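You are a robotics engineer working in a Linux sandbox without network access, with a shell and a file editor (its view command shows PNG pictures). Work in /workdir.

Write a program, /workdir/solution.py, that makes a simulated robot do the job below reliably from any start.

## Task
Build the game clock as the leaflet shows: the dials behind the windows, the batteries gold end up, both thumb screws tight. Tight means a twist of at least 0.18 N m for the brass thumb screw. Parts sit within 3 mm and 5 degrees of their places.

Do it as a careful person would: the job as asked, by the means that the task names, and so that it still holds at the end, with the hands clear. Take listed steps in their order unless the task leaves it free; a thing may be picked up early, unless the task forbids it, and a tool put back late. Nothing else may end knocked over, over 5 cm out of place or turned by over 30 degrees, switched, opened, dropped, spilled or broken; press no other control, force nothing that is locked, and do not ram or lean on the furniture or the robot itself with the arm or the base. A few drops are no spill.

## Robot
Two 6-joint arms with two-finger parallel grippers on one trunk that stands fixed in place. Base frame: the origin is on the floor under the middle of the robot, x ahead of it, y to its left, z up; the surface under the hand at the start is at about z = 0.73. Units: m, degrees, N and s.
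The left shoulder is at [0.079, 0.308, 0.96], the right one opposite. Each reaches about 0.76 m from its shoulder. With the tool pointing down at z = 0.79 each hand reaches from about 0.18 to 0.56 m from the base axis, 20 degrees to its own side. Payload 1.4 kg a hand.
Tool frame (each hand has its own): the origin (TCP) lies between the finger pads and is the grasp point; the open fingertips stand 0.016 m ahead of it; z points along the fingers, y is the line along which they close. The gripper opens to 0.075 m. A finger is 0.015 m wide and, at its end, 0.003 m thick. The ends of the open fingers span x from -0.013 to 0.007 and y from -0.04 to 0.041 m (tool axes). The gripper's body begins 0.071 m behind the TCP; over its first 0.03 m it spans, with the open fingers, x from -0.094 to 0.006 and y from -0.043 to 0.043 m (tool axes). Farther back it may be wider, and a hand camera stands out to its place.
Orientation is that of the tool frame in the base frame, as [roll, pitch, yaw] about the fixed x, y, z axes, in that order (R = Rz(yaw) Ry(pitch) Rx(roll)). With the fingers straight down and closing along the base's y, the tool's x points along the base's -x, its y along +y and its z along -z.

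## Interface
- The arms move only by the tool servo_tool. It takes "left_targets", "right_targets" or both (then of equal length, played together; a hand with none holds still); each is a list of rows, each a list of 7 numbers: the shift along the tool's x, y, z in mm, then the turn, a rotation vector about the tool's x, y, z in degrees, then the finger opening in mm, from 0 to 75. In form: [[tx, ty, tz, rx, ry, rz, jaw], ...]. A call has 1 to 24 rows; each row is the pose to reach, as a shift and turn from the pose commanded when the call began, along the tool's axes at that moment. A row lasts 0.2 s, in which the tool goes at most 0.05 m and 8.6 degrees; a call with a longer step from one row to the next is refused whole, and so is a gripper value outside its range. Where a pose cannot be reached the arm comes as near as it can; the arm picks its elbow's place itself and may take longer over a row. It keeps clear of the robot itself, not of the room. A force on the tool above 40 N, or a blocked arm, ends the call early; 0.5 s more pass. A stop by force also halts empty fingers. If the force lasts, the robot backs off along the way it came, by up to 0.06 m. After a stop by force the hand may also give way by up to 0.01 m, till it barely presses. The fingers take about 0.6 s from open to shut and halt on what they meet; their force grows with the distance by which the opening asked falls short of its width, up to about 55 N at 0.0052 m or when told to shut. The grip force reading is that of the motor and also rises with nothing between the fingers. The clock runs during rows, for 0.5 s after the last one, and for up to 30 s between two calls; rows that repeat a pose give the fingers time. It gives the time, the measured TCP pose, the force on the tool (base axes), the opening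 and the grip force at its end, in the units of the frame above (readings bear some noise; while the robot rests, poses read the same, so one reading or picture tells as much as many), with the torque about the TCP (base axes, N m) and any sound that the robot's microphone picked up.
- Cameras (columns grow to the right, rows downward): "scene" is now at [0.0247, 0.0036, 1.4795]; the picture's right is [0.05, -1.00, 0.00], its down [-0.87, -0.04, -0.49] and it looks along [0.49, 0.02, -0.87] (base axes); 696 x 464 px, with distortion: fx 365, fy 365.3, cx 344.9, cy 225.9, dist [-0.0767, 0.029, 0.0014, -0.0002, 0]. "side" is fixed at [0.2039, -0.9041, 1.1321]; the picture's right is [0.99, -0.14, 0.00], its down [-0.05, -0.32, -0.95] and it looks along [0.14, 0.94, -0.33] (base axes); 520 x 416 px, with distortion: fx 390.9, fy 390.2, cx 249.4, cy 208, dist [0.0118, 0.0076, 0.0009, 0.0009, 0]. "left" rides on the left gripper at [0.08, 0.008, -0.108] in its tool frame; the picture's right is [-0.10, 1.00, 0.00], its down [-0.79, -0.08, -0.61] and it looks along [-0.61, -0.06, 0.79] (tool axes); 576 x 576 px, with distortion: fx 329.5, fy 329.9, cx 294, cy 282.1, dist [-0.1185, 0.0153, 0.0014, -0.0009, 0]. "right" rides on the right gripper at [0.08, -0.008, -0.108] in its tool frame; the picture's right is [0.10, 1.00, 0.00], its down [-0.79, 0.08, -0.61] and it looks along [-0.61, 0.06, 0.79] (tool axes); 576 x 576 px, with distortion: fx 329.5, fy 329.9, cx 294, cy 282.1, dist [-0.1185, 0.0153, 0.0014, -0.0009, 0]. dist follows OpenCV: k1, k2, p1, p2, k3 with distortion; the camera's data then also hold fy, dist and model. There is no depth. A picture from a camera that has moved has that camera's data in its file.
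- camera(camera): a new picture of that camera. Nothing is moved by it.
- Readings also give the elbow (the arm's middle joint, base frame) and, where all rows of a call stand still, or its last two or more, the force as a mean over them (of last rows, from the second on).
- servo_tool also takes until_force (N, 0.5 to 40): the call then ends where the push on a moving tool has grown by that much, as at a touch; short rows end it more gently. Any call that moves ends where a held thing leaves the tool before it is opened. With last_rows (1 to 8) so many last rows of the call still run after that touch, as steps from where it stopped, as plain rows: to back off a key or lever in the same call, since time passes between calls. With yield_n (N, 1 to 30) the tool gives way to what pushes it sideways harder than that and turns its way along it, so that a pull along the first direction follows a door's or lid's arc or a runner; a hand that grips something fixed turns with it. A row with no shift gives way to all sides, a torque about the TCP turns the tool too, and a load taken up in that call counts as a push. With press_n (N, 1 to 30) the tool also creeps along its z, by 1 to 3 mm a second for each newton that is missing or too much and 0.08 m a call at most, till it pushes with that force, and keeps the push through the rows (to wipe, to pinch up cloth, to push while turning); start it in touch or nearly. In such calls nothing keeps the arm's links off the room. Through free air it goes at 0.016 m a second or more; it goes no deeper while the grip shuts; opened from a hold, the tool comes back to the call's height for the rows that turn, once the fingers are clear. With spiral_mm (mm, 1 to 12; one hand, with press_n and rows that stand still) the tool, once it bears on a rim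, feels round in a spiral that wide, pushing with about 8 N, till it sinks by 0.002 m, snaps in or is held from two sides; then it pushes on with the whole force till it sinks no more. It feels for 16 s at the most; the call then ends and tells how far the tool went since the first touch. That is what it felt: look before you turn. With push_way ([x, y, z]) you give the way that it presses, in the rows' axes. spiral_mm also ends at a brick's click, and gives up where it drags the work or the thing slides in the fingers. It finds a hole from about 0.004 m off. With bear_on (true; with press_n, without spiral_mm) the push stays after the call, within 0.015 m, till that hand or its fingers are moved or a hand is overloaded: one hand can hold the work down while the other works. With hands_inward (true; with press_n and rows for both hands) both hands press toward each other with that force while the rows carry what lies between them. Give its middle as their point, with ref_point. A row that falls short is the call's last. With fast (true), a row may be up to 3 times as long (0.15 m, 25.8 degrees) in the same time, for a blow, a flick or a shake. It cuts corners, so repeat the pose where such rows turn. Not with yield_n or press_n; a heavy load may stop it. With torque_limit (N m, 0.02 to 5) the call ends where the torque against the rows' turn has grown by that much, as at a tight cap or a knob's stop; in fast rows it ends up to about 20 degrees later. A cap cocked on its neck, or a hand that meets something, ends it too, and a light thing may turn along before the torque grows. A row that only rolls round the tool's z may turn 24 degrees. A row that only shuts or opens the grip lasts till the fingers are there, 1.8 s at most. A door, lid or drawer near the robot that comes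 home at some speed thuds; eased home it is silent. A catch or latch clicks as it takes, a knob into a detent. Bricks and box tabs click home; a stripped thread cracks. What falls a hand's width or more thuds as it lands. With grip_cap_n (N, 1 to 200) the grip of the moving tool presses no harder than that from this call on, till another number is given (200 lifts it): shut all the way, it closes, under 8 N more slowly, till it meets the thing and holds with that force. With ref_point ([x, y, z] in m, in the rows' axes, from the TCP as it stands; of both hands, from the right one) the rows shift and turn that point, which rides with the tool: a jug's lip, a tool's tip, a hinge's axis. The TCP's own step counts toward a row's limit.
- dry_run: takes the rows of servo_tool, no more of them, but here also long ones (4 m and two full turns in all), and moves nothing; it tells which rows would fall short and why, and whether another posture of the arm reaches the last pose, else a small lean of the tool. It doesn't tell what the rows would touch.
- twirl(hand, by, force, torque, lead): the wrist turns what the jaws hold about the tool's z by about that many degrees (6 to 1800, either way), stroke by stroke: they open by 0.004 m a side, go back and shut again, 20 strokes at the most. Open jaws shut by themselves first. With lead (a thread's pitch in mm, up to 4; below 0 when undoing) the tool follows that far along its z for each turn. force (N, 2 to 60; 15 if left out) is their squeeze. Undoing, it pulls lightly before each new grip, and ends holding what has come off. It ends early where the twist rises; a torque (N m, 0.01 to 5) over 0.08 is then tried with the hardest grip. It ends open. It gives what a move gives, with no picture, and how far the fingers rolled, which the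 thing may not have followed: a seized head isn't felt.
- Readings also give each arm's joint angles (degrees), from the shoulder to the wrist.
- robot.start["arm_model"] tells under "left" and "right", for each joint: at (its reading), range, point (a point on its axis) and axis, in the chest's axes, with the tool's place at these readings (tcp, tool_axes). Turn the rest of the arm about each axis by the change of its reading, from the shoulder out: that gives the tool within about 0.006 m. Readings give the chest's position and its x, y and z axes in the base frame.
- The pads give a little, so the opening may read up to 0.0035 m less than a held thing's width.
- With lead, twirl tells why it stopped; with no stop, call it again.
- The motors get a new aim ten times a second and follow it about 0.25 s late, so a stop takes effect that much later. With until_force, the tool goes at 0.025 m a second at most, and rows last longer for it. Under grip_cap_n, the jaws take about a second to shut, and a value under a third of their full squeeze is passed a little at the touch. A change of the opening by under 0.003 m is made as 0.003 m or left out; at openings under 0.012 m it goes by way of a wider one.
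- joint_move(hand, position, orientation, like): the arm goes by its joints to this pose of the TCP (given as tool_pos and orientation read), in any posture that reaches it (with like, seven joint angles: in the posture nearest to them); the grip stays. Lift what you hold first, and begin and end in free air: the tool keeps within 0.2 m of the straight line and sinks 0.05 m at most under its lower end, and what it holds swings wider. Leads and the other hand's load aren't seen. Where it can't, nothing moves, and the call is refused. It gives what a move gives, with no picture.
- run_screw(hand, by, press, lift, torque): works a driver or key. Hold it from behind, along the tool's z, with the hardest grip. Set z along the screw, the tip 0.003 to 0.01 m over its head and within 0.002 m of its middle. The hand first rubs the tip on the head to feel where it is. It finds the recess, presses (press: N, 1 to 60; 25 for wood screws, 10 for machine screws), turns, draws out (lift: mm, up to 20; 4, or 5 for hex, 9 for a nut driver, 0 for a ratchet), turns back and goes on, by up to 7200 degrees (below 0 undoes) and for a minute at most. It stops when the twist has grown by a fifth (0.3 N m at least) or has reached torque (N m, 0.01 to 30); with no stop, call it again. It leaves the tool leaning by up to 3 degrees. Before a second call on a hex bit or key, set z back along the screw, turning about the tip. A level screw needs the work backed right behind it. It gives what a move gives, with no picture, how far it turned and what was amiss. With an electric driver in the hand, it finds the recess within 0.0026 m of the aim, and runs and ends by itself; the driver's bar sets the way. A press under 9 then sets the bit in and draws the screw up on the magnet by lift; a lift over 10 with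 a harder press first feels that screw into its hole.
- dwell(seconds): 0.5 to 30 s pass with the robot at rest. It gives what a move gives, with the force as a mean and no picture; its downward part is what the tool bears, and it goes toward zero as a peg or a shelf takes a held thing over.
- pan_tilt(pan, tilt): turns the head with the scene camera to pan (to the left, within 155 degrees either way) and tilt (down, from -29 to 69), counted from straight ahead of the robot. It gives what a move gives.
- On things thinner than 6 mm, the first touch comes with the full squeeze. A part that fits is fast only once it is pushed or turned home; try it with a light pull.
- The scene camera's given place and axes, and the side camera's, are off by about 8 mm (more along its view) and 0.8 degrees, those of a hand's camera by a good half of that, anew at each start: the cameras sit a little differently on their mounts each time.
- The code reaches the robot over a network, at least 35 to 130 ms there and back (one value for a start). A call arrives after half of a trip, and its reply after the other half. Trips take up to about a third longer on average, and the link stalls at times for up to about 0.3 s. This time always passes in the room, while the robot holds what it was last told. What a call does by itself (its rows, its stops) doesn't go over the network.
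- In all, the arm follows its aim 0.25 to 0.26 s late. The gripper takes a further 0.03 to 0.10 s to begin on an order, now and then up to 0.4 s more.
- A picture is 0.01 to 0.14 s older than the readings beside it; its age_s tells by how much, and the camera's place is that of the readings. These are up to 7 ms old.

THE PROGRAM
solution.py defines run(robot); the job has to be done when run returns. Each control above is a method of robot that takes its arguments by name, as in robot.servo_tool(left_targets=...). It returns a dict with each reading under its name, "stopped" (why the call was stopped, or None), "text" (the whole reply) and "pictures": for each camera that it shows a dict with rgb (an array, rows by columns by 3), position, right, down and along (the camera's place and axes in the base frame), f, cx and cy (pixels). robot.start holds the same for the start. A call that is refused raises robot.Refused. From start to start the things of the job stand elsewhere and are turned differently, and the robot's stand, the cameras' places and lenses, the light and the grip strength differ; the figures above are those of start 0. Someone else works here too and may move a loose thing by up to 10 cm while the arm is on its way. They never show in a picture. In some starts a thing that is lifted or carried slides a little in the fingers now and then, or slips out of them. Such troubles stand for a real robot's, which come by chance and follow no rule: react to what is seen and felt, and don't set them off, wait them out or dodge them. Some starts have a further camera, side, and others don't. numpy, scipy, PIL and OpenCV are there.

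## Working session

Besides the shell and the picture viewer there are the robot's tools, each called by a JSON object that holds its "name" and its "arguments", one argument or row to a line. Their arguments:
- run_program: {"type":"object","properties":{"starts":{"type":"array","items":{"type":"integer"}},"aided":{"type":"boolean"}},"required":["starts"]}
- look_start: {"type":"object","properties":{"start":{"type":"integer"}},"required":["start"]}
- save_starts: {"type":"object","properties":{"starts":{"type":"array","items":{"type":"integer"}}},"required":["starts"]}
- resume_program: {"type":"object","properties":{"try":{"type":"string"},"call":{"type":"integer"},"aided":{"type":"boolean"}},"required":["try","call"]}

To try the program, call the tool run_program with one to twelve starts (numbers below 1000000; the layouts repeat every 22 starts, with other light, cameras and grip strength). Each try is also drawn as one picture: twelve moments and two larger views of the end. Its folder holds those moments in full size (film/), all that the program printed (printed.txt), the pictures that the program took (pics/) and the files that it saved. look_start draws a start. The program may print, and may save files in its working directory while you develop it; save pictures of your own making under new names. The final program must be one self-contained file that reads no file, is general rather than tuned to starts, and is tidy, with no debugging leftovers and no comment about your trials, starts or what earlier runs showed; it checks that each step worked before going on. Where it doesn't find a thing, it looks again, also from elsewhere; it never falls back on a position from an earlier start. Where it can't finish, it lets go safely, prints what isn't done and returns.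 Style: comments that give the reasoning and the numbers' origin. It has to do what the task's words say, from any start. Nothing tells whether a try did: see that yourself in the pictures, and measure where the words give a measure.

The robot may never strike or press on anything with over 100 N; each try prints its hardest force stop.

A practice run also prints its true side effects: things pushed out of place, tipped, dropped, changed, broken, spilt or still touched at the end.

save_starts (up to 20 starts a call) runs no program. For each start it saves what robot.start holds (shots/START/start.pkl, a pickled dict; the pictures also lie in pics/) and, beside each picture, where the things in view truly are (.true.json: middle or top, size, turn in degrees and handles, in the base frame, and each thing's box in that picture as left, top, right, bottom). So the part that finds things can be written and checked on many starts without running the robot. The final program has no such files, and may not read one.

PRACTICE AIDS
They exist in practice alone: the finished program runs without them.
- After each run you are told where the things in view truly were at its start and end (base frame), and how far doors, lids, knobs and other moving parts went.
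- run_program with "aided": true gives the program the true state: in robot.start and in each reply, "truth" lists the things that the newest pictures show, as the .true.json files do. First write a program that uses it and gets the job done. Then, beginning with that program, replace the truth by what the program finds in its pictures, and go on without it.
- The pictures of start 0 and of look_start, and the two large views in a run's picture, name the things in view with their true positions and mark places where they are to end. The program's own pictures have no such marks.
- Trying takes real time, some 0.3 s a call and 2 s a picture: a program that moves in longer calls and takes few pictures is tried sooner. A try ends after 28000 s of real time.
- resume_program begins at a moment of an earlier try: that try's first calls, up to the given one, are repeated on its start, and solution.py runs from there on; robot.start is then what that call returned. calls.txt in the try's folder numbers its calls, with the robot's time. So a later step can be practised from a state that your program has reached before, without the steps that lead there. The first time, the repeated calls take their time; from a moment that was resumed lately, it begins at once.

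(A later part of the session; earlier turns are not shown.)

```bash
cd /workdir; cat src/60_motion.py src/65_looking.py
```

```text
# ----------------------------------------------------------------------------- collisions

def shut_hand():
    """The hand as spheres (x, y, z, radius) in the tool frame, the fingers as points; and the
    side to which each moves when the hand opens."""
    points = []
    for z in np.array([16, 12, 8, 4, 0, -6, -12, -20, -28, -35, -47, -59, -75]) * MM:
        far, thick = finger(z)
        count = int((FINGER_NEAR - far) / (5 * MM if z > -0.015 else 10 * MM)) + 2
        points.append(grid(np.linspace(far, FINGER_NEAR, count), (-thick, -1e-6, 1e-6, thick), [z], [0]))
    # Body, motor, and the camera on its stalk; each a few mm larger than it is.
    body = grid(np.linspace(-82, -5, 5), np.linspace(-36, 36, 5), [-85], [17])
    rest = [(-44, 0, -110, 37), (-44, 0, -140, 37), (-44, 0, -166, 42),
            (90, 0, -120, 25), (55, 0, -125, 18), (20, 0, -120, 20)]
    spheres = np.vstack(points + [body * MM, np.array(rest) * MM])
    return spheres[:, :3], spheres[:, 3], np.outer(np.sign(spheres[:, 1]) * (spheres[:, 3] == 0), Y)


HAND, HAND_RADII, HAND_SIDES = shut_hand()


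def hand_points(width):
    return HAND + np.multiply.outer(np.divide(width, 2), HAND_SIDES)


def arm_spheres(frames):
    """Upper arm, forearm and wrist as spheres: centres (..., n, 3) and radii."""
    joints = [F[..., :3, 3] for F in frames]
    share = np.linspace(0, 1, 6)[:, None]
    links = [joints[j][..., None, :] * (1 - share) + joints[j + 1][..., None, :] * share for j in (1, 2)]
    return np.concatenate(links, -2), np.tile(np.linspace(0.048, 0.056, 6), 2)


def nearest(points, radii, scene, cap):
    """For each row of spheres (n, m, 3): its least distance from (shape, pose) pairs, up to cap."""
    least = np.full(len(points), cap)
    for shape, T in scene:
        rows, cols = np.nonzero(norm(points - apply(T, shape.middle)) < shape.radius + radii + cap)
        local = apply(inv(T), points[rows, cols])
        near = (np.abs(local - shape.middle) - (shape.high - shape.middle)).max(-1) < radii[cols] + cap
        np.minimum.at(least, rows[near], shape.distance(local[near]) - radii[cols[near]])
    return least


# The slab that the arms stand on and their feet, as far out as dry_run finds the robot's body.
STAND = Shape([box("dark", (-300, 160), (-520, 520), (700, 905))]
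              + both(lambda s: [rod("dark", 105, (905, 1000), (60, s * 300))]))


class Hand:
    """Moves one arm, and knows what is in its way."""
    # Friction holds each joint back by about this much; both ways are learnt as it moves.
    BAND = np.array([0.25, 0.8, 0.55, 0.5, 0.45, 0.35]) * DEG
    STIFFNESS = np.array([80, 80, 80, 30, 10, 10.0])  # N m / rad, from the sag under the case

    def __init__(self, robot, world, arm):
        self.robot, self.world, self.arm = robot, world, arm
        self.other = next(a for a in world.arms if a is not arm)
        self.lag = np.array([-self.BAND, self.BAND])
        self.jaw, self.load, self.home = arm.width, 0.0, arm.q.copy()
        self.sync()

    def held(self):
        return next(iter(self.world.children(self.arm)), None)

    # -- what is in the way

    def spheres(self, arm, q, width, carried=None):
        frames = arm.frames(q)
        load = apply(carried[1], carried[0].body) if carried else np.zeros((0, 3))
        centres, radii = arm_spheres(frames)
        points = apply(frames[-1], hand_points(width)), apply(frames[-1], load), centres
        return np.concatenate(points, -2), np.r_[HAND_RADII, np.zeros(len(load)), radii]

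    def clearance(self, q, width=None, carried=None, scene=None, cap=0.03, alone=False):
        """The least distance from the surroundings, up to cap, at each of the postures q.

        carried: (shape, pose in the tool) of what the hand holds. scene: (shape, pose) pairs.
        alone: as if the other arm were parked.
        """
        world = self.world
        if scene is None:
            scene = world.obstacles()
        points, radii = self.spheres(self.arm, q, self.jaw if width is None else width, carried)
        height = points[..., 2] - TABLE - radii
        aside = np.maximum(world.ground.at(world.ground.free, points) - radii, height - 0.3)
        walls = world.ground.at(world.ground.room, points) - radii
        # The fingertips may come as near to the table as a low part needs them to.
        least = np.minimum(np.min([height + 3 * MM * (radii == 0), aside, walls], (0, 2)),
                           nearest(points, radii, scene, cap))
        least = np.minimum(least, nearest(points[:, :-12:3], radii[:-12:3], [(STAND, np.eye(4))], cap))
        if not alone:
            theirs, sizes = self.spheres(self.other, self.other.q, self.other.width)
            # Every fifth point will do, with 15 mm to spare.
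            a, b = (np.flatnonzero((r > 0) | (np.arange(len(r)) % 5 == 0)) for r in (radii, sizes))
            apart = norm(points[:, a, None] - theirs[b]) - radii[a, None] - sizes[b] - 0.015
            least = np.minimum(least, apart.min((1, 2)))
        return np.where(room(q) > 0, least, -1)

    def burden(self):
        thing = self.held()
        return thing and (thing.shape, thing.local)

    # -- moving

    def take(self, reply):
        """Takes in the readings of a reply."""
        for arm in self.world.arms:
            before = arm.q
            arm.read(reply)
            self.world.moved(arm, norm(arm.q - before))
        self.reply = reply
        self.log("read", reply)  # DEV

    def sync(self):
        """Commands the pose that is read. Rows count from the command, which is never told."""
        # Close to its own body the robot refuses; a posture a little nearer to home will do.
        for share in (0, 0.05, 0.15, 0.4):
            self.aim, self.push = self.arm.q + share * (self.home - self.arm.q), np.zeros(6)
            T = chain(self.arm.base, self.aim)[-1]
            angles = Rotation.from_matrix(T[:3, :3]).as_euler("xyz", degrees=True)
            try:
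                return self.take(self.robot.joint_move(hand=self.arm.name, position=T[:3, 3].tolist(),
                                                       orientation=angles.tolist()))
            except self.robot.Refused:
                continue
        raise Trouble(f"the {self.arm.name} arm is stuck")

    def send(self, aims, **options):
        """Commands these joint angles in turn, a row each, as poses of the tool."""
        rows = [self.aim]
        for aim in aims:
            step = gap(*chain(self.arm.base, np.array([rows[-1], aim]))[-1])
            count = int(max(norm(step[:3]) / 0.04, norm(step[3:]) / (7.5 * DEG))) + 1
            rows += list(np.linspace(rows[-1], aim, count + 1)[1:])
        for first in range(0, len(rows) - 1, 24):
            part = np.array(rows[first:first + 25])
            poses = chain(self.arm.base, part)[-1]
            targets = np.c_[gap(poses[0], poses[1:]) / np.repeat((MM, DEG), 3),
                            np.full(len(part) - 1, min(self.jaw / MM, 75))]
            self.aim = part[-1]
            self.take(self.robot.servo_tool(**{self.arm.name + "_targets": targets.tolist()}, **options))
            if self.reply["stopped"] or "out of reach" in self.reply["text"]:
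                reason = self.reply["stopped"] or "out of reach"
                self.sync()
                raise Trouble(f"the {self.arm.name} arm was stopped: {reason}")

    def follow(self, path, free=True):
        """Takes the motors along a path, aiming ahead by friction's lag and the load's sag.

        Returns how far the joints ended short. In free air the lags are corrected by that.
        """
        path, pushes, last = np.array(path), [], self.arm.q
        for q in path:
            self.push = np.clip(self.push + (q - last) / (0.1 * DEG), -1, 1)
            pushes.append(self.push)
            last = q
        frames = chain(self.arm.base, path)
        sag = levers(frames, frames[-1][:, :3, 3], -Z * self.load) / self.STIFFNESS
        aims = path - sag + self.lag.mean(0) + np.array(pushes) * np.diff(self.lag, axis=0) / 2
        self.send(list(aims) + [aims[-1]])
        short = path[-1] - self.arm.q
        self.arm.side = np.where(np.abs(self.push) > 0.99, self.push, self.arm.side)
        if free:
            self.learn(short)
        self.log("follow", path[-1], self.aim, self.push, self.arm.q, self.load, free)  # DEV
        return short

    def learn(self, short, gain=0.35):
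        self.lag += gain * np.clip(short, -DEG, DEG) * (np.outer((-1, 1), self.push) > 0.99)

    def grip(self, width, **options):
        """Opens or shuts the fingers; the arm keeps its aim."""
        if abs(width - self.jaw) > 0.5 * MM:
            self.jaw = width
            self.send([self.aim] * 3, **options)

    def straight(self, start, end, step=4 * MM):
        """Motor angles along a straight line of the tool, between two true poses."""
        way = gap(start, end)
        count = int(max(norm(way[:3]) / step, norm(way[3:]) / (step * 5))) + 1
        return self.arm.angles(start @ nudge(np.outer(np.arange(1, count + 1) / count, way)), self.arm.side)

    def glide(self, end, step=6 * MM, free=True):
        """Moves the tool straight to a true pose."""
        path = self.straight(self.arm.tool(), end, step)
        if room(path).min() < 0:
            raise Trouble("a straight move is out of reach")
        return self.follow(path, free)

    def raised(self, q, lift):
        """A posture with the hand about so much higher: straight up if possible, else by
        leaning the upper arm back, which always is."""
        T = self.arm.tool(q)
        inward = unit((self.arm.base[:3, 3] - T[:3, 3]) * (1, 1, 0))
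        for slant in (0, 0.5, 1):
            higher = self.arm.angles(shifted(T, lift * (Z + slant * inward)))
            if room(higher) > 2 * DEG:
                return higher
        return q - np.eye(6)[1] * lift / norm((T[:3, 3] - self.arm.base[:3, 3])[:2])

    def route(self, start, goal, carried=None, scene=None, alone=False, width=None):
        """Corner postures of a free way between two postures, or None.

        The way has to keep 25 mm clear, except near its ends, where it may begin as tight as
        the ends themselves.
        """
        ends = self.clearance(np.array([start, goal]), width, carried, scene, alone=alone)
        tips = self.arm.tool(np.array([start, goal]))[:, :3, 3]
        known = {}

        def clear(a, b):
            if (key := a.tobytes() + b.tobytes()) not in known:
                q = np.linspace(a, b, int(np.abs(b - a).max() / (2.5 * DEG)) + 3)
                away = norm(self.arm.tool(q)[:, None, :3, 3] - tips)
                need = np.minimum((np.minimum(ends, 0.01) + 0.2 * away).min(1), 0.025) - 2 * MM
                known[key] = (self.clearance(q, width, carried, scene, alone=alone) > need).all()
            return known[key]

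        lifts = (0, 0.04, 0.09, 0.14, 0.2)
        ups, downs = ([self.raised(q, lift) if lift else q for lift in lifts] for q in (start, goal))
        for i, j in sorted(np.ndindex(5, 5), key=lambda ij: sum(ij) + 0.1 * max(ij)):
            corners = [start, ups[i], downs[j], goal]
            if clear(*corners[:2]) and clear(*corners[2:]) and clear(*corners[1:3]):
                return corners[1 + (i == 0):3] + [goal] * (j > 0)
        return None

    def travel(self, goal):
        """Goes to a posture by a free way, easing into each corner."""
        corners = self.route(self.arm.q, goal, self.burden())
        if corners is None:
            raise Trouble(f"the {self.arm.name} arm finds no free way")
        path = [self.arm.q]
        for corner in corners:
            poses = self.arm.tool(np.linspace(path[-1], corner, 9))
            steps = gap(poses[:-1], poses[1:])
            pace = 0.6 if self.load > 3 else 1
            count = int(max(norm(steps[:, :3]).sum() / 0.03, norm(steps[:, 3:]).sum() / (6 * DEG)) / pace) + 3
            ease = np.interp(np.arange(1, count + 1), np.arange(count + 1), np.r_[0, np.cumsum(
                np.minimum(np.minimum(np.arange(1, count + 1), np.arange(count, 0, -1)), 3))])
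            path += list(path[-1] + np.outer(ease / ease[-1], corner - path[-1]))
        if np.abs(self.follow(path[1:])).max() > 4 * DEG:
            self.sync()
            raise Trouble(f"the {self.arm.name} arm did not get where it was sent")

    def park(self):
        """Takes the arm out of the way: drawn in, high, and as far to its side as there is room."""
        rests = np.array([(np.sign(self.arm.base[1, 3]) * aside, -15, 5, -10, 0, 0)
                          for aside in (45, 30, 15, 0)]) * DEG
        rest = rests[np.argmax(self.clearance(rests, carried=self.burden(), alone=True) > 0.025)]
        if np.abs(self.arm.q - rest).max() > 5 * DEG:
            self.travel(rest)

    def look(self):
        picture = self.robot.camera(camera=self.arm.name)["pictures"][self.arm.name]
        self.log("look", picture)  # DEV
        return self.world.digest(self.arm, picture)

    def log(self, *a):  # DEV
        pass  # DEV
# -------------------------------------------------------------------------------- looking

class Scout:
    """Chooses where to look from, out of a pool of postures whose camera faces downward."""

    def __init__(self, world, hands):
        self.world, self.hands, self.pool = world, hands, {}
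        for hand in hands:
            # Swing, shoulder, elbow, the hand's pitch, its lean and its roll.
            q = world.rng.uniform((-100, -25, -65, -70, -50, -112), (100, 85, 60, 30, 50, 112), (20000, 6)) * DEG
            q[:, 3] -= q[:, 1] + q[:, 2]
            T = hand.arm.tool(q)
            x, y, z = T[:, :3, 3].T
            self.pool[hand] = q[(room(q) > 5 * DEG) & (x > 0.15) & (z > TABLE + 0.06) & (z < TABLE + 0.42) &
                                (np.hypot(x - hand.arm.base[0, 3], y - hand.arm.base[1, 3]) > 0.18) &
                                ((T @ hand.arm.eye())[:, 2, 2] < -0.3)]
        ground = world.ground
        cells = ground.points.reshape(*ground.SIZE, 3)[::3, ::3]
        self.spots = cells[(ground.reach[::3, ::3] < 0.85) & (cells[..., 0] > 0.1)] + 0.015 * Z
        self.covered = np.zeros(len(self.spots))

    def postures(self, hand):
        """Those of the pool that keep wrist and camera off the walls."""
        ground, q = self.world.ground, self.pool[hand]
        frames = hand.arm.frames(q)
        points = np.stack([frames[3], frames[-1], frames[-1] @ hand.arm.eye()])[..., :3, 3]
        return q[ground.at(ground.room, points).min(0) > 0.08]

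    def quality(self, hand, q, points, scene=None):
        """How well points show from postures: 1 from 0.3 m straight above, 0 if not at all."""
        arm = hand.arm
        cameras = arm.tool(q) @ arm.eye()
        seen = apply(inv(cameras), points)
        shows = ~lookup(cv2.dilate(arm.mask(hand.jaw, 15).astype(np.uint8), np.ones((41, 41))) > 0,
                        arm.lens.project(seen))
        for camera, rays, clear in zip(cameras, seen, shows) if scene else ():
            rays = rays[clear]
            depth = cast([(shape, inv(camera) @ T) for shape, T in scene], rays / rays[:, 2:])[0]
            clear[clear] = depth > rays[:, 2]
        distance = norm(seen)
        steep = np.clip((cameras[:, None, 2, 3] - points[:, 2]) / distance * 1.4, 0, 1)
        return shows * steep * 0.3 / np.maximum(distance, 0.15)

    def go(self, hand, q, scores, floor, clearance=0.025):
        """Takes a hand to the best of these postures that it can get to. Returns that one."""
        order = np.argsort(-scores)[:40]
        order = order[scores[order] > 0]
        if not len(order):
            return None
        low = hand.spheres(hand.arm, q[order], hand.jaw)
        fine = (low[0][..., 2] - low[1]).min(1) > TABLE + floor
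        fine &= hand.clearance(q[order], carried=hand.burden()) > clearance
        for i in order[fine][:4]:
            if hand.route(hand.arm.q, q[i], hand.burden()):
                hand.travel(q[i])
                return q[i]
        return None

    def sweep(self, hand, worth=1.0):
        """Takes the picture that shows the most of the table not yet seen. Returns its gain."""
        world, ground = self.world, self.world.ground
        beyond = (ground.at(ground.inside, self.spots) < 0) * ground.at(ground.strange, self.spots)
        # Where no table shows and no part is known, there is something to be made out.
        riddle = (ground.at(ground.apart, self.spots) < 0.01) & (ground.at(ground.inside, self.spots) > 0.02) & \
            (ground.at(ground.reach, self.spots) < 0.72)
        want = worth * (0.25 ** (self.covered + beyond) + 2 * riddle * 0.6 ** self.covered)
        q = world.rng.permutation(self.postures(hand))[:1000]
        # Until all is known, the hand stays well above the tallest part.
        q = q[hand.arm.tool(q)[:, 2, 3] > TABLE + 0.19]
        effort = 1 + 0.1 * np.abs(q - hand.arm.q).max(1)
        q = q[np.argsort(-(np.minimum(self.quality(hand, q, self.spots), 1) ** 2 @ want) / effort)[:40]]
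        tall = [(t.shape, t.pose()) for t in world.named("case", "movement")]
        gains = np.minimum(self.quality(hand, q, self.spots, tall), 1) ** 2
        if self.go(hand, q, gains @ want / (1 + 0.1 * np.abs(q - hand.arm.q).max(1)), 0.16) is None:
            return 0
        hand.look()
        gain = np.minimum(self.quality(hand, hand.arm.q[None], self.spots, tall)[0], 1) ** 2
        self.covered += gain
        return gain @ want

    def inspect(self, hand, thing, distance=0.2, rate=None):
        """Looks at a thing from near by, from another side than the last time if possible."""
        world, arm = self.world, hand.arm
        points = apply(thing.pose(), thing.shape.skin[::len(thing.shape.skin) // 25])
        q = self.postures(hand)
        way = (arm.tool(q) @ arm.eye())[:, :3, 3] - thing.middle()
        near = np.exp(-(np.log(norm(way) / (distance + 0.6 * thing.shape.radius)) / 0.45) ** 2)
        near *= rate(unit(way)) if rate else np.clip(
            angle_between(way, arm.camera()[:3, 3] - thing.middle()) / (35 * DEG), 0.3, 1) * unit(way)[:, 2] ** 0.5
        order = np.argsort(-np.nan_to_num(near) * (self.quality(hand, q, points[::4]) > 0).mean(1) ** 3)[:40]
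        others = [(t.shape, t.pose()) for t in world.things if t is not thing and t.kind != "pane"]
        share = (self.quality(hand, q[order], points, others) > 0).mean(1)
        scores = near[order] * share ** 3 * (share > 0.5) / (1 + 0.1 * np.abs(q[order] - arm.q).max(1))
        if self.go(hand, q[order], scores, 0.03) is None:
            return False
        hand.look()
        return thing.seen == world.pictures
```

```bash
cd /workdir; cat src/70_grips.py src/75_planning.py
```

```text
# ------------------------------------------------------------------------ grips and seats

# Where each kind may be pinched: a point on it (mm), the line of closing, the width there (mm)
# and what speaks against that place. The later ones serve when a part has fallen over.
PINCHES = {
    "case": [((0, 0, 86), X, 12, 0), ((0, 33, 97), Y, 6, 1), ((0, -33, 97), Y, 6, 1)],
    "pane": [((x, 0, 79), Y, 3, abs(x) / 100) for x in (-74, -40, 0, 40, 74)],
    "movement": [((0, 10, 70.5), X, 13.8, 0), ((0, 10, 70.5), Y, 9.8, 0.3), ((0, 0, 54), Y, 29.6, 1),
                 ((-22, 0, 54), Y, 29.6, 1), ((22, 0, 54), Y, 29.6, 1), ((0, 0, 32), X, 64, 2)],
    "battery": [((0, 0, 44), Y, 13.6, 0), ((0, 0, 25), Y, 13.6, 1)],
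    "rocker": [((x, 0, z), line, width, abs(x) / 60) for x in (-36, -18, 18, 36)
               for z, line, width in ((5, Y, 12.2), (4, Z, 8))],
    "top": [((0, 0, 19), Y, 13, 0), ((0, 0, 19), X, 32, 0.3)],
    "black plunger": [((0, 0, 34), Y, 23.8, 0)],
    "white plunger": [((0, 0, 34), Y, 23.8, 0)],
    "screw": [((0, 0, 26), Y, 23.6, 0)],
}
PAD = 12 * MM  # the point of the tool's z, 4 mm behind the fingertips, that goes to a pinch
WIDE, NARROW = 16 * MM, 7 * MM  # how much wider than the part the fingers come and leave


class Grips:
    """All grips of a kind: the tool's pose on the part, the width, and a cost."""

    def __init__(self, kind):
        rows = []
        for point, line, width, cost in PINCHES[kind]:
            # A round part looks the same from the other side, so one side will do for it.
            for y in (line,) if kind in ROUND else (line, -line):
                z = -Z if line is not Z else Y
                for tilt, back in grid(np.arange(-18, 18) * 10 * DEG, np.array([0, 2.5]) * MM):
                    T = pose(np.c_[np.cross(y, z), y, z] @ about(Y, tilt), np.array(point) * MM)
                    rows.append((T @ pose(p=-(PAD + back) * Z), width * MM, cost + back / (5 * MM)))
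        tool, width, cost = map(np.array, zip(*rows))
        free = np.min([nearest(apply(tool, hand_points(width + gap)), HAND_RADII,
                               [(SHAPES[kind], np.eye(4))], 2 * MM) for gap in (NARROW, WIDE)], 0) > MM
        self.tool, self.width, self.cost = tool[free], width[free], cost[free]


def alike(kind, T):
    """The poses in which a part at T is just the same."""
    if kind in ROUND:
        # Counted from the one whose y is level, the line along which a lying part is gripped.
        level = T @ pose(about(Z, np.arctan2(T[2, 1], T[2, 0]) * (abs(T[2, 2]) < 0.999)))
        return level @ pose(about(Z, np.arange(24) * 15 * DEG))
    if kind == "rocker":
        over = pose(about(X, np.pi), 8 * MM * Z)
        return T @ np.array([np.eye(4), HALF_TURN, over, HALF_TURN @ over])
    return T @ np.array([np.eye(4), HALF_TURN][:1 + (kind in ("pane", "top"))])


def workable(tools):
    """Grips that can come and go straight up: closing about level, fingers not level."""
    return (np.abs(tools[..., 2, 1]) < 0.4) & (tools[..., 2, 2] < -0.3)


class Seat:
    """A part's place in the case, and heights of its foot on the way there (mm): inside, where
    it can only slide on down; mouth, where it meets the tight opening; over, clear of all."""

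    def __init__(self, kind, x, y, z, inside, mouth, over):
        self.kind, self.local, self.thing = kind, pose(p=np.array([x, y, z]) * MM), None
        self.inside, self.mouth, self.over = ((height - z) * MM for height in (inside, mouth, over))
        self.poses = alike(kind, self.local)
        self.drop = self.cost = None

    def prepare(self, grips, scene):
        """How far above the seat each grip has to let go, so that the fingers clear the scene."""
        tools = self.poses[:, None] @ grips.tool
        widths = np.broadcast_to(grips.width + NARROW, tools.shape[:2])
        self.drop = np.full(tools.shape[:2], np.inf)
        left = workable(tools) & (np.abs(tools[..., 2, 1]) < 0.01)
        for drop in np.linspace(0, self.inside, int(self.inside / (3 * MM)) + 2):
            points = apply(shifted(tools[left], drop * Z), hand_points(widths[left]))
            free = nearest(points, HAND_RADII, scene, 3 * MM) > 2 * MM
            self.drop[left] = np.where(free, drop, np.inf)
            left[left] = ~free
        self.cost = self.drop / 0.03 + (angle_between(tools[..., :3, 2], -Z) / (45 * DEG)) ** 2


def seats(grips):
    """The leaflet's steps 2 to 6. Seen from the windows, -x is on the left."""
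    steps = [Seat("pane", 0, -28, 16, 50, 104, 112),
             *both(lambda s: [Seat("movement", s * 43, -10, 16, 40, 74, 112)]),
             Seat("rocker", 0, 0, 92, 97, 102, 112),
             *both(lambda s: [Seat("battery", s * 43, 19.3, 34, 66, 74, 112)]),
             Seat("top", 0, 0, 98, 99, 104, 114),
             Seat("black plunger", -43, 0, 100, 108, 118.7, 134),
             Seat("white plunger", 43, 0, 100, 108, 118.7, 134),
             *both(lambda s: [Seat("screw", s * 95, 0, 102, 104, 110.4, 122)])]
    for i, seat in enumerate(steps):
        seat.prepare(grips[seat.kind], [(SHAPES["case"], np.eye(4))] + [(SHAPES[s.kind], s.local) for s in steps[:i]])
    return steps
# ------------------------------------------------------------------------------- planning
# Costs are sums of small numbers, 1 for a mild drawback; what can't be done costs infinity.

RISE = 0.04  # how far the hand comes straight down on a part, and lifts it
STOPOVER = 4  # the cost of putting a part down to grip it anew
# The upright hand round the head of a screw that stands in the case, every 15 degrees of roll.
TWIRLS = pose(about(Z, np.arange(24) * 15 * DEG) @ FLANGE[:3, :3], 0.137 * Z)


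def cheapest(costs):
    return np.unravel_index(np.argmin(costs), costs.shape)


class Move:
    """One carrying of a thing: the hand, its grip, and the thing's poses as they suit that grip.

    end: the number of the goal that it goes to, or None for a stopover.
    """

    def __init__(self, hand, grips, grip, start, goal, end):
        self.hand, self.grip, self.tool, self.width = hand, grip, grips.tool[grip], grips.width[grip]
        self.start, self.goal, self.end = start, goal, end


class Planner:
    """Chooses hands, grips and places. Its tables of costs run over (pose, hand, grip)."""

    def __init__(self, world, hands):
        self.world, self.hands = world, hands
        self.grips = {kind: Grips(kind) for kind in PINCHES}
        self.seats = seats(self.grips)

    def strain(self, tools, low=0, high=RISE):
        """The cost of each hand's posture (last axis) on the straight way up from tool poses."""
        ends = np.array([shifted(tools, np.multiply.outer(rise, Z)) for rise in (low, high)])
        costs = []
        for hand in self.hands:
            q = solve(hand.arm.base, ends) - hand.arm.errors[0]
            spare = room(q).min(0)
            cost = 1.5 * np.clip(1 - spare / (20 * DEG), 0, 1) ** 2
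            cost += np.clip(np.abs(q[0, ..., 4]) / (40 * DEG) - 1, 0, 2)
            costs.append(np.where(spare > 4 * DEG, cost, np.inf))
        # The wrist has to stay off the slab that the arms stand on.
        wrist = apply(ends[0], inv(FLANGE)[:3, 3])
        slab = np.where((wrist[..., 0] < 0.21) & (wrist[..., 2] < 0.96), np.inf, 0)
        return np.stack(costs, -1) + slab[..., None]

    def stances(self, kind, poses, scene, gap=WIDE, low=0, high=RISE, cost=0):
        """The costs of all grips on a kind at these poses, among the things of a scene."""
        grips = self.grips[kind]
        tools = poses[:, None] @ grips.tool
        low, width, cost = (np.broadcast_to(a, tools.shape[:2]) for a in (low, grips.width + gap, cost))
        cost = cost + 3 * np.abs(tools[..., 2, 1])
        costs = np.full((*tools.shape[:2], 2), np.inf)
        some = workable(tools) & np.isfinite(cost)
        costs[some] = cost[some, None] + self.strain(tools[some], low[some], high)
        for hand, table in zip(self.hands, np.moveaxis(costs, -1, 0)):
            for share in (0, 0.5, 1):
                some = np.isfinite(table)
                if some.any():
                    rise = low[some] + share * (high - low[some])
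                    q = hand.arm.angles(shifted(tools[some], np.outer(rise, Z)))
                    clear = hand.clearance(q, width[some], scene=scene, cap=0.012, alone=True)
                    table[some] += np.where(clear > 3 * MM, 0.7 * (1 - clear / 0.012) ** 2, np.inf)
        return np.swapaxes(costs, 1, 2)

    def picks(self, thing, T, ghosts=()):
        """The poses that are like T, and the costs of the grips on a thing that lies so."""
        poses = alike(thing.kind, T)
        return poses, self.stances(thing.kind, poses, self.world.obstacles(thing) + list(ghosts))

    def puts(self, thing, seat, case, T):
        """The same for a seat, with the case at pose T."""
        poses, scene = T @ seat.poses, self.world.obstacles(case, thing)
        return poses, self.stances(seat.kind, poses, scene, NARROW, seat.drop, seat.over, seat.cost)

    def places(self, yaws):
        """Poses on a 2 cm grid on the table, where it is known and within reach."""
        ground, every = self.world.ground, np.s_[::2, ::2]
        fine = (ground.inside > 0.02) & (ground.apart > 0) & (ground.reach < 0.56) & (ground.reach > 0.18)
        spots = pose(p=ground.points.reshape(*ground.SIZE, 3)[every][fine[every]])
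        return (spots[:, None] @ pose(about(Z, np.arange(yaws) * 2 * np.pi / yaws))).reshape(-1, 4, 4)

    def outline(self, kind, poses):
        body = SHAPES[kind].body
        return apply(poses, body[::len(body) // 120 + 1])

    def elbow_room(self, kind, poses, scene, cap):
        """How far a kind at these poses stays from other things, the unknown and the table's edge."""
        ground, points = self.world.ground, self.outline(kind, poses)
        known = np.minimum(ground.at(ground.inside, points) + 0.01, ground.at(ground.apart, points) + 0.02)
        return np.minimum(known.min(1), nearest(points, np.zeros(points.shape[1]), scene, cap))

    def stopovers(self, thing, scene):
        """Poses on the table in which a thing could be left: the poses, rough costs of the
        grips there, and a fee for each."""
        kind, grips, found = thing.kind, self.grips[thing.kind], []
        for n, rest in enumerate(RESTING[kind]):
            upright = kind in ROUND and abs(rest[2, 2]) > 0.99
            places = self.world.rng.permutation(self.places(1 if upright else 12))[:1500]
            free = self.elbow_room(kind, places @ rest, scene, 0.05)
            order = np.argsort(-free, kind="stable")[:120 if n else 400]
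            order = order[free[order] > 0.015]
            tools = alike(kind, rest)[:, None] @ grips.tool
            some = workable(tools)
            widths = np.broadcast_to(grips.width + WIDE, some.shape)[some]
            some[some] = (apply(tools[some], hand_points(widths))[..., 2] - HAND_RADII).min(1) > 0
            costs = np.full((len(grips.tool), len(order), 2), np.inf)
            np.minimum.at(costs, np.nonzero(some)[1], self.strain(places[order] @ tools[some][:, None]))
            found.append((places[order] @ rest, np.moveaxis(costs, 0, -1),
                          STOPOVER + (n > 0) + 30 * (0.05 - free[order])))
        return map(np.concatenate, zip(*found))

    def plan(self, thing, goals, puts, ghosts=()):
        """The next Move that brings a thing toward one of the goals, and the cost of the whole way.

        ghosts: things still to come; then the thing is only moved out of their way.
        """
        grips = self.grips[thing.kind]
        starts, picks = self.picks(thing, thing.pose())
        take, onward = picks.min(0) + grips.cost, puts.min(0)

        def move(goals, puts, final):
            end, h, g = cheapest(take + puts)
            return Move(self.hands[h], grips, g, starts[picks[:, h, g].argmin()], goals[end], end if final else None)

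        best = np.inf if ghosts else (take + onward).min(), move(goals, puts, True)
        # The pane could not be taken up again from the table.
        if best[0] < STOPOVER + 2 or thing.kind == "pane":
            return best
        poses, rough, fees = self.stopovers(thing, self.world.obstacles(thing) + list(ghosts))
        if not len(poses):
            return best
        # What the rest of the way costs with each grip, and from each stopover.
        for _ in range(3):
            rest = fees + (rough + grips.cost + onward).min((1, 2))
            onward = np.minimum(onward, (rough + rest[:, None, None]).min(0))
        total = (take + rough).min((1, 2)) + rest
        for i in np.argsort(total)[:12]:
            if total[i] < best[0] - 0.5:
                stops, there = self.picks(thing, poses[i], ghosts)
                cost = (take + there).min() + fees[i] + (there + grips.cost + onward).min()
                if cost < best[0]:
                    best = cost, move(stops, there, False)
        return best

    def twirls(self, sites, seat):
        """The cost of turning a screw with the case at these sites, as (site, roll, hand); the
        wrist needs 30 degrees to either side of that roll."""
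        costs = self.strain(sites[:, None] @ pose(p=seat.local[:3, 3] * (1, 1, 0)) @ TWIRLS, -0.01, 0.03)
        return np.max([np.roll(costs, k, 1) for k in range(-2, 3)], 0)

    def site(self, case, todo, loose):
        """Where the case is best put for the seats still to do, of which the first must be
        possible there. Returns that pose and the loose parts in the way; None if it stays."""
        world, ground = self.world, self.world.ground
        sites = np.concatenate([case.pose()[None], self.places(24)])
        cost = sum(np.minimum(self.twirls(sites, seat).min((1, 2)), 12) for seat in self.seats[-2:])
        order = np.r_[0, 1 + np.argsort(cost[1:] + world.rng.uniform(0, 6, len(sites) - 1))[:4000]]
        sites, cost = sites[order], cost[order]
        fixed = world.obstacles(case, *[t for t in loose if t.kind != "pane"])
        fee = np.where(self.elbow_room("case", sites, fixed, 0.02) > 0.012, 2.0, np.inf)
        points = self.outline("case", sites)
        cost += 20 * np.maximum(0.1 - ground.at(ground.free, points).min(1), 0)
        # A part close beside the case is hard to get at, and one closer still has to go first.
        apart = np.array([nearest(points, np.zeros(points.shape[1]), [(t.shape, t.pose())], 0.06) for t in loose])
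        fee += np.where(apart < 0.02, STOPOVER + 1, 1.5 - 25 * apart).sum(0)
        fee[0] = 0
        order = np.r_[0, 1 + np.argsort((cost + fee)[1:] + world.rng.uniform(0, 4, len(sites) - 1))[:250]]
        sites, cost, apart = sites[order], (cost + fee)[order], apart[:, order]

        def take(thing):
            return (self.picks(thing, thing.pose())[1].min(0) + self.grips[thing.kind].cost).T

        def way(there, takes, detour):
            return np.minimum((there + takes).min((1, 2)), there.min((1, 2)) + detour)

        grips = self.grips["case"]
        cost[1:] += way(self.strain(sites[1:, None] @ grips.tool), take(case), STOPOVER + 3)
        takes = {thing: take(thing) for thing in loose}
        for n, seat in enumerate(todo):
            v, g = np.nonzero(np.isfinite(seat.cost) & (np.arange(len(seat.poses)) % (1 + (seat.kind in ROUND)) == 0)[:, None])
            there = self.strain(sites[:, None] @ seat.poses[v] @ self.grips[seat.kind].tool[g], seat.drop[v, g], seat.over)
            there += seat.cost[v, g, None]
            ways = [way(there, takes[t][g], np.inf if t.kind == "pane" else STOPOVER + 3)
                    for t in loose if t.kind == seat.kind]
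            if ways:
                cost += np.minimum(np.mean(ways, 0), 14 if n else 1000)
        best = cost.argmin()
        self.dev = sites, cost  # DEV
        return (sites[best], [t for t, d in zip(loose, apart) if d[best] < 0.02]) if best else None
```

```bash
cd /workdir; cat src/80_handling.py src/85_job.py dev/rig.py dev/vw.py dev/zm.py dev/ed.py dev/pl.py
```

```text
# ------------------------------------------------------------------------------- handling

# Weights in N, from how far the arm sags under them.
WEIGHTS = {"case": 7.0, "top": 1.0, "movement": 0.6, "pane": 0.5}


class Carry:
    """Carries out one Move: takes the thing up, and sets it down or into its seat."""

    def __init__(self, world, move, thing):
        self.world, self.move, self.thing, self.hand, self.arm = world, move, thing, move.hand, move.hand.arm

    def see(self, *things):
        """Takes a picture; tells whether all these things showed where they were expected."""
        self.hand.look()
        return all(thing in self.world.things and thing.seen == self.world.pictures for thing in things)

    def pick(self):
        world, hand, thing, move = self.world, self.hand, self.thing, self.move
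        variant = inv(thing.pose()) @ move.start

        def grip(rise=0.0):
            return shifted(thing.pose() @ variant @ move.tool, rise * Z)

        hand.grip(move.width + WIDE)
        planned = grip()
        for rise, go in ((RISE, lambda T: hand.travel(self.arm.angles(T))), (0.012, hand.glide)):
            go(grip(rise))
            seen = self.see(thing)
            change = gap(planned, grip())
            print("  look", seen, change[:3] / MM, change[3:] / DEG)  # DEV
            if not seen or norm(change[:3]) > 8 * MM or norm(change[3:]) > 8 * DEG:
                raise Trouble(f"the {thing.kind} is not where it was")
        hand.glide(grip(), 3 * MM)
        print("  miss", gap(grip(), self.arm.tool()) / np.repeat((MM, DEG), 3))  # DEV
        hand.grip(0)
        print("  width", self.arm.width, move.width)  # DEV
        # The pads centre the thing and turn it flat to them; along them it stays as it was.
        pads = self.arm.tool() @ pose(p=PAD * Z)
        ideal = self.arm.tool() @ inv(move.tool)
        off = gap(pads, thing.pose() @ variant @ inv(ideal) @ pads) * (1, 0, 1, 0, 1, 0)
        world.reset(thing, pads @ nudge(off) @ inv(pads) @ ideal, spread((1, 0.3, 1), (0.7, 1.5, 0.7)), self.arm, pads)
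        hand.load = sum(WEIGHTS.get(t.kind, 0.2) for t in [thing] + world.children(thing))
        hand.glide(shifted(self.arm.tool(), RISE * Z), 4 * MM)
        before = thing.local
        seen = self.see(thing)
        print("  held", seen, self.arm.width, gap(before, thing.local) / np.repeat((MM, DEG), 3))  # DEV

    def let_go(self, parent, rise):
        hand, thing = self.hand, self.thing
        hand.load = 0
        self.world.attach(thing, parent)
        hand.grip(self.move.width + NARROW)
        hand.glide(shifted(self.arm.tool(), rise * Z), 4 * MM)

    def put(self):
        """Sets the thing down on the table."""
        hand, thing = self.hand, self.thing

        def aim(rise):
            return shifted(self.move.goal, rise * Z) @ inv(thing.local)

        hand.travel(self.arm.angles(aim(RISE)))
        print("  over", self.see(thing), gap(aim(RISE), self.arm.tool()) / np.repeat((MM, DEG), 3))  # DEV
        hand.glide(aim(0.012))
        print("  low", gap(aim(0.012), self.arm.tool()) / np.repeat((MM, DEG), 3))  # DEV
        hand.glide(aim(-3 * MM), 2 * MM, free=False)
        hand.load = 0
        hand.glide(aim(-3 * MM), free=False)
        print("  down", gap(aim(0), self.arm.tool()) / np.repeat((MM, DEG), 3))  # DEV
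        self.let_go(None, RISE)
        self.world.unsettle(thing, spread((2, 2, 0.5), (0.5, 0.5, 2)))
        print("  put", self.see(thing), gap(self.move.goal, thing.pose()) / np.repeat((MM, DEG), 3))  # DEV

    def insert(self, seat, case):
        """Puts the thing into its seat."""
        hand, thing, move = self.hand, self.thing, self.move
        local, drop = seat.poses[move.end], seat.drop[move.end, move.grip]
        base = seat.local @ inv(local)

        def aim(height, aside=(0, 0)):
            return case.pose() @ shifted(local, (*aside, height)) @ inv(thing.local)

        def where():
            return gap(seat.local, inv(case.pose()) @ thing.pose() @ inv(local) @ seat.local)

        hand.travel(self.arm.angles(aim(seat.over)))
        print("  over", self.see(thing), case.seen == self.world.pictures, where() / np.repeat((MM, DEG), 3))  # DEV
        hand.glide(aim(seat.mouth + 4 * MM))
        print("  near", self.see(thing), case.seen == self.world.pictures, where() / np.repeat((MM, DEG), 3))  # DEV
        bias = np.zeros(2)
        for peck in range(25):
            up = shifted(self.arm.tool(), (seat.mouth + 4 * MM - where()[2]) * Z)
            path = [hand.straight(self.arm.tool(), up), hand.straight(aim(seat.mouth + 4 * MM, bias), aim(seat.mouth - 7 * MM, bias), 2 * MM)]
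            hand.follow(np.vstack(path), free=False)
            now = where()
            print("  peck", peck, (now - (0, 0, seat.mouth, 0, 0, 0)) / np.repeat((MM, DEG), 3))  # DEV
            if now[2] < seat.mouth - 3.5 * MM:
                break
            bias -= 0.4 * now[:2]
            if peck % 6 == 0:
                print("  touch", self.see(thing), case.seen == self.world.pictures, (where() - (0, 0, seat.mouth, 0, 0, 0)) / np.repeat((MM, DEG), 3))  # DEV
        else:
            raise Trouble(f"the {thing.kind} does not go in")
        hand.glide(aim(drop, now[:2]), 3 * MM, free=False)
        print("  in", self.see(thing), drop, where() / np.repeat((MM, DEG), 3))  # DEV
        self.let_go(case, seat.over - drop)
        self.world.reset(thing, case.pose() @ seat.local, spread((0.5, 0.5, 3), 1), case)
        print("  left", self.see(thing), gap(seat.local, thing.local) / np.repeat((MM, DEG), 3))  # DEV
# ------------------------------------------------------------------------------------ job

class Builder:
    def __init__(self, robot):
        self.world = World(robot.start)
        self.hands = [Hand(robot, self.world, arm) for arm in self.world.arms]
        self.scout, self.planner = Scout(self.world, self.hands), Planner(self.world, self.hands)
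        self.seats = self.planner.seats

    def partner(self, hand):
        return next(other for other in self.hands if other is not hand)

    def missing(self):
        """The kinds of which fewer are known than the clock needs."""
        kinds = ["case"] + [seat.kind for seat in self.seats]
        return {kind for kind in kinds if sum(t.belief > 1 for t in self.world.named(kind)) < kinds.count(kind)}

    def survey(self):
        """Looks over the table with both hands in turn, until all parts are known and a further
        picture would add less than about 250 square cm."""
        for hand in self.hands:
            hand.grip(0)
            hand.look()
        gains = [np.inf]
        for turns in range(10):
            hand = self.hands[turns % 2]
            self.partner(hand).park()
            for _ in range(4):
                gains.append(self.scout.sweep(hand))
            if turns and not self.missing() and max(gains[-5], gains[-1]) < 45:
                break

    def loose(self):
        return [t for t in self.world.things if t.kind in PINCHES and t.kind != "case" and t.parent is not self.case]

    def bring(self, thing, goals, seat=None, ghosts=()):
        """Brings a thing to one of goals(), by way of stopovers where needed."""
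        for _ in range(6):
            cost, move = self.planner.plan(thing, *goals(), ghosts)
            if not np.isfinite(cost):
                raise Trouble(f"there is no way to bring the {thing.kind} to its place")
            print(thing.kind, move.hand.arm.name, "cost %.1f" % cost, move.end, "tilt %.0f" % (angle_between((move.start @ move.tool)[:3, 2], -Z) / DEG))  # DEV
            self.partner(move.hand).park()
            carry = Carry(self.world, move, thing)
            try:
                carry.pick()
            except Trouble as trouble:
                print(trouble)
                continue
            self.mark("held " + thing.kind, carry)  # DEV
            if seat and move.end is not None:
                return carry.insert(seat, self.case)
            carry.put()
            if ghosts or move.end is not None:
                return
        raise Trouble(f"the {thing.kind} could not be brought to its place")

    def place_case(self, todo):
        case, planner = self.case, self.planner
        found = planner.site(case, todo, self.loose())
        if found:
            site, blockers = found
            for thing in blockers:
                seat = next(seat for seat in todo if seat.kind == thing.kind)
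                self.bring(thing, lambda: planner.puts(thing, seat, case, site), ghosts=[(case.shape, site)])
            self.bring(case, lambda: planner.picks(case, site))

    def install(self, seat):
        def goals(thing):
            return self.planner.puts(thing, seat, self.case, self.case.pose())

        thing = min((t for t in self.loose() if t.kind == seat.kind), key=lambda t: self.planner.plan(t, *goals(t))[0])
        self.bring(thing, lambda: goals(thing), seat)
        seat.thing = thing

    def mark(self, *a):  # DEV
        pass  # DEV
"""development wrapper: logs everything for replay, saves checkpoints for resume_program"""
import sys,pickle,time,cv2,numpy as np,traceback,glob,os
sys.path.insert(0,'/workdir/dev')
import sol
from sol import *
np.set_printoptions(precision=2,suppress=True,linewidth=200)
LOG=open('rec.pkl','wb')
def rec(*a): pickle.dump(a,LOG);LOG.flush()
def hlog(self,what,*a):
    if what=='read': rec('read',{k:v for k,v in a[0].items() if k!='pictures'})
    elif what=='look':
        p=dict(a[0]);p['rgb']=cv2.imencode('.png',p['rgb'])[1];rec('look',self.arm.name,p,[x.side.copy() for x in self.world.arms],pickle.dumps((self.world.arms,self.world.things,self.world.P[:72+6*22,:72+6*22].copy(),self.world.pictures)))
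    else: rec(what,self.arm.name,*a)
Hand.log=hlog
class Counted:
    def __init__(s,robot,n=0): s.robot,s.n,s.start,s.Refused=robot,n,robot.start,robot.Refused
    def __getattr__(s,k):
        def f(**kw):
            s.n+=1;return getattr(s.robot,k)(**kw)
        return f
def checkpoint(b,name):
    r=b.hands[0].robot
    for h in b.hands: h.robot=None;h.reply={k:v for k,v in h.reply.items() if k!='pictures'}
    pickle.dump((b,r.n),open(name+'.pkl','wb'));print('checkpoint',name,'call',r.n)
    for h in b.hands: h.robot=r
def restore(robot,path):
    b,n=pickle.load(open(path,'rb'));r=Counted(robot,n)
    for h in b.hands: h.robot=r
    for t in b.world.things: t.shape=SHAPES[t.kind]
    old=b.seats;b.planner=Planner(b.world,b.hands);b.seats=b.planner.seats
    for s,o in zip(b.seats,old): s.thing=o.thing
    return b
def begin(robot):
    rec('start',robot.start)
    return Builder(Counted(robot))
"""vw.py run idx... : re-digests logged looks from their snapshots. idx may be n or n:x0,y0,size (crop)"""
from rr import *
def looks(run): return [x for x in load(run) if x[0]=='look']
def redo(x,log=True):
    arms,things,P,n=pickle.loads(x[4]);w=World.__new__(World);w.arms,w.things,w.pictures=arms,things,n
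    for t in things: t.shape=SHAPES[t.kind]
    w.P=np.zeros((72+240,)*2);w.P[:len(P),:len(P)]=P;w.ground=Ground(arms);w.rng=np.random.default_rng(0)
    if log: w.note=lambda arm,view,k,f,tag:f and print('     %s %s sc %.2f sup %.2f ag %.2f sp %.2f sh %.2f'%(k,tag,f.score,f.support,f.agree,f.spill,f.share),f.motion/np.repeat((MM,DEG),3))
    a=w.arms[x[1]=='right'];p=pic(x[2]);return w,a,w.digest(a,p),p
def tile(ims,n=3):
    ims=ims+[0*ims[0]]*(-len(ims)%n) if len(ims)>n else ims
    return np.vstack([np.hstack(ims[i:i+n]) for i in range(0,len(ims),n)])
if __name__=='__main__':
    L=looks(sys.argv[1]);print(len(L),'looks');ims=[];raw='raw' in sys.argv;quiet='q' in sys.argv
    for s in sys.argv[2:]:
        if s in('raw','q'): continue
        i,*c=s.split(':');print('look',i);w,a,v,p=redo(L[int(i)],not quiet)
        x0,y0,n=map(int,c[0].split(',')) if c else (0,0,576);k=576/n
        im=cv2.resize(bright(p['rgb'],v.exposure),None,fx=k,fy=k,interpolation=cv2.INTER_CUBIC) if raw else draw(w,a,v,p['rgb'],k)
        ims.append(cv2.resize(im[int(y0*k):int(y0*k)+(576 if c else 480),int(x0*k):int(x0*k)+576],(576,576 if c else 480)))
    save('a',tile(ims))
"""zm.py run look kind x0,y0,size ... : shows the marks of a fit, green found / red missed / blue unclear"""
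from vw import *
def zoom(L,i,kind,x0,y0,n,k=0,size=800):
    w,a,v,p=redo(L[i],False);t=w.named(kind)[k];f=w.sight(a,v,t);px,nr,off,st,mk=v.fit;s=size/n
    print(i,kind,'sc %.2f sup %.2f sh %.2f'%(f.score,f.support,f.share),f.motion/np.repeat((MM,DEG),3))
    if x0 is None: x0,y0=np.clip(px.mean(0)-n/2,0,576-n).astype(int)
    im=cv2.resize(bright(p['rgb'],v.exposure)[y0:y0+n,x0:x0+n],(size,size),interpolation=cv2.INTER_CUBIC)
    clear=~mk[3]&(norm(mk[2])>25)
    for q,m,o,g,c in zip(px,nr,off,st,clear):
        u=((q-(x0,y0)+.5)*s-.5)*16;e=((q+m*o-(x0,y0)+.5)*s-.5)*16;col=(0,255,0) if g>.3 and abs(o)<1.2 else (255,0,0) if c else (0,120,255)
        cv2.circle(im,tuple(u.astype(int)),24,col,-1,cv2.LINE_AA,4)
        if g>.3: cv2.line(im,tuple(u.astype(int)),tuple(e.astype(int)),(255,255,255),1,cv2.LINE_AA,4)
    return im
if __name__=='__main__':
    L=looks(sys.argv[1]);ims=[]
    for s in sys.argv[2:]:
        i,kind,c,*k=s.split(':');c=list(map(int,c.split(',')));ims.append(zoom(L,int(i),kind,*([None,None]*(len(c)==1)+c),int(k[0]) if k else 0,800 if len(sys.argv)<5 else 560))
    save('a',tile(ims))
def sub(f,a,b,n=1):
    f='/workdir/src/'+f if '/' not in f else f
    s=open(f).read(); assert s.count(a)>=1,(f,a); open(f,'w').write(s.replace(a,b,n))
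def between(f,a,b,new):
    """replaces from a up to (not including) b; b=None: to the end"""
    f='/workdir/src/'+f if '/' not in f else f
    s=open(f).read(); i=s.index(a); j=s.index(b,i+1) if b else len(s); open(f,'w').write(s[:i]+new+s[j:])
"""planner feasibility on surveyed worlds"""
from rr import *
def dry(b,verbose=True):
    w,P=b.world,b.planner;case=w.named('case')[0];loose=[t for t in w.things if t.kind in PINCHES and t.kind!='case'];out=[]
    def carry(t,goals,puts,ghosts=()):
        s=''
        for i in range(4):
            c,m=P.plan(t,*((goals,puts) if goals is not None else puts()),ghosts)
            if not np.isfinite(c): return s+'INF',None
            tool=m.start@m.tool;t2=m.goal@m.tool
            s+='%s%.1f(%d/%d) '%(m.hand.arm.name[0],c,angle_between(tool[:3,2],-Z)/DEG,angle_between(t2[:3,2],-Z)/DEG)
            w.reset(t,m.goal,spread(1,1))
            if m.end is not None or ghosts: return s,m
        return s+'LOOP',None
    for n,seat in enumerate(P.seats):
        C=[t for t in loose if t.kind==seat.kind]
        if not C: out.append(seat.kind+' none');continue
        def cost(t): return P.plan(t,*P.puts(t,seat,case,case.pose()))[0]
        if n==0 or not np.isfinite(min(map(cost,C))):
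            r=P.site(case,P.seats[n:],loose)
            if r:
                T,bl=r;out.append('site %s yaw %.0f cost %.1f (stay %.1f)'%(T[:2,3],np.degrees(np.arctan2(T[1,0],T[0,0])),P.dev[1].min(),P.dev[1][0]))
                for t in bl:
                    s=next(s for s in P.seats if s.kind==t.kind);out.append('aside '+t.kind+' '+carry(t,*P.puts(t,s,case,T),[(case.shape,T)])[0])
                out.append('case '+carry(case,*P.picks(case,T))[0])
            else: out.append('stay %.1f'%P.dev[1][0])
        t=min(C,key=cost);s,m=carry(t,None,lambda:P.puts(t,seat,case,case.pose()));out.append(seat.kind[:5]+' '+s)
        loose.remove(t);w.reset(t,case.pose()@seat.local,spread(.1,.1),case)
    return out
if __name__=='__main__':
  for r in sys.argv[1:]:
    b=pickle.load(open(f'/workdir/runs/{r}/survey.pkl','rb'))[0];s=int(r.split('start')[1]);t0=time.time()
    print(r,compare(b.world,s,False));im=gmap(b.world)
    print('   ','| '.join(dry(b)),'%.0fs'%(time.time()-t0))
```

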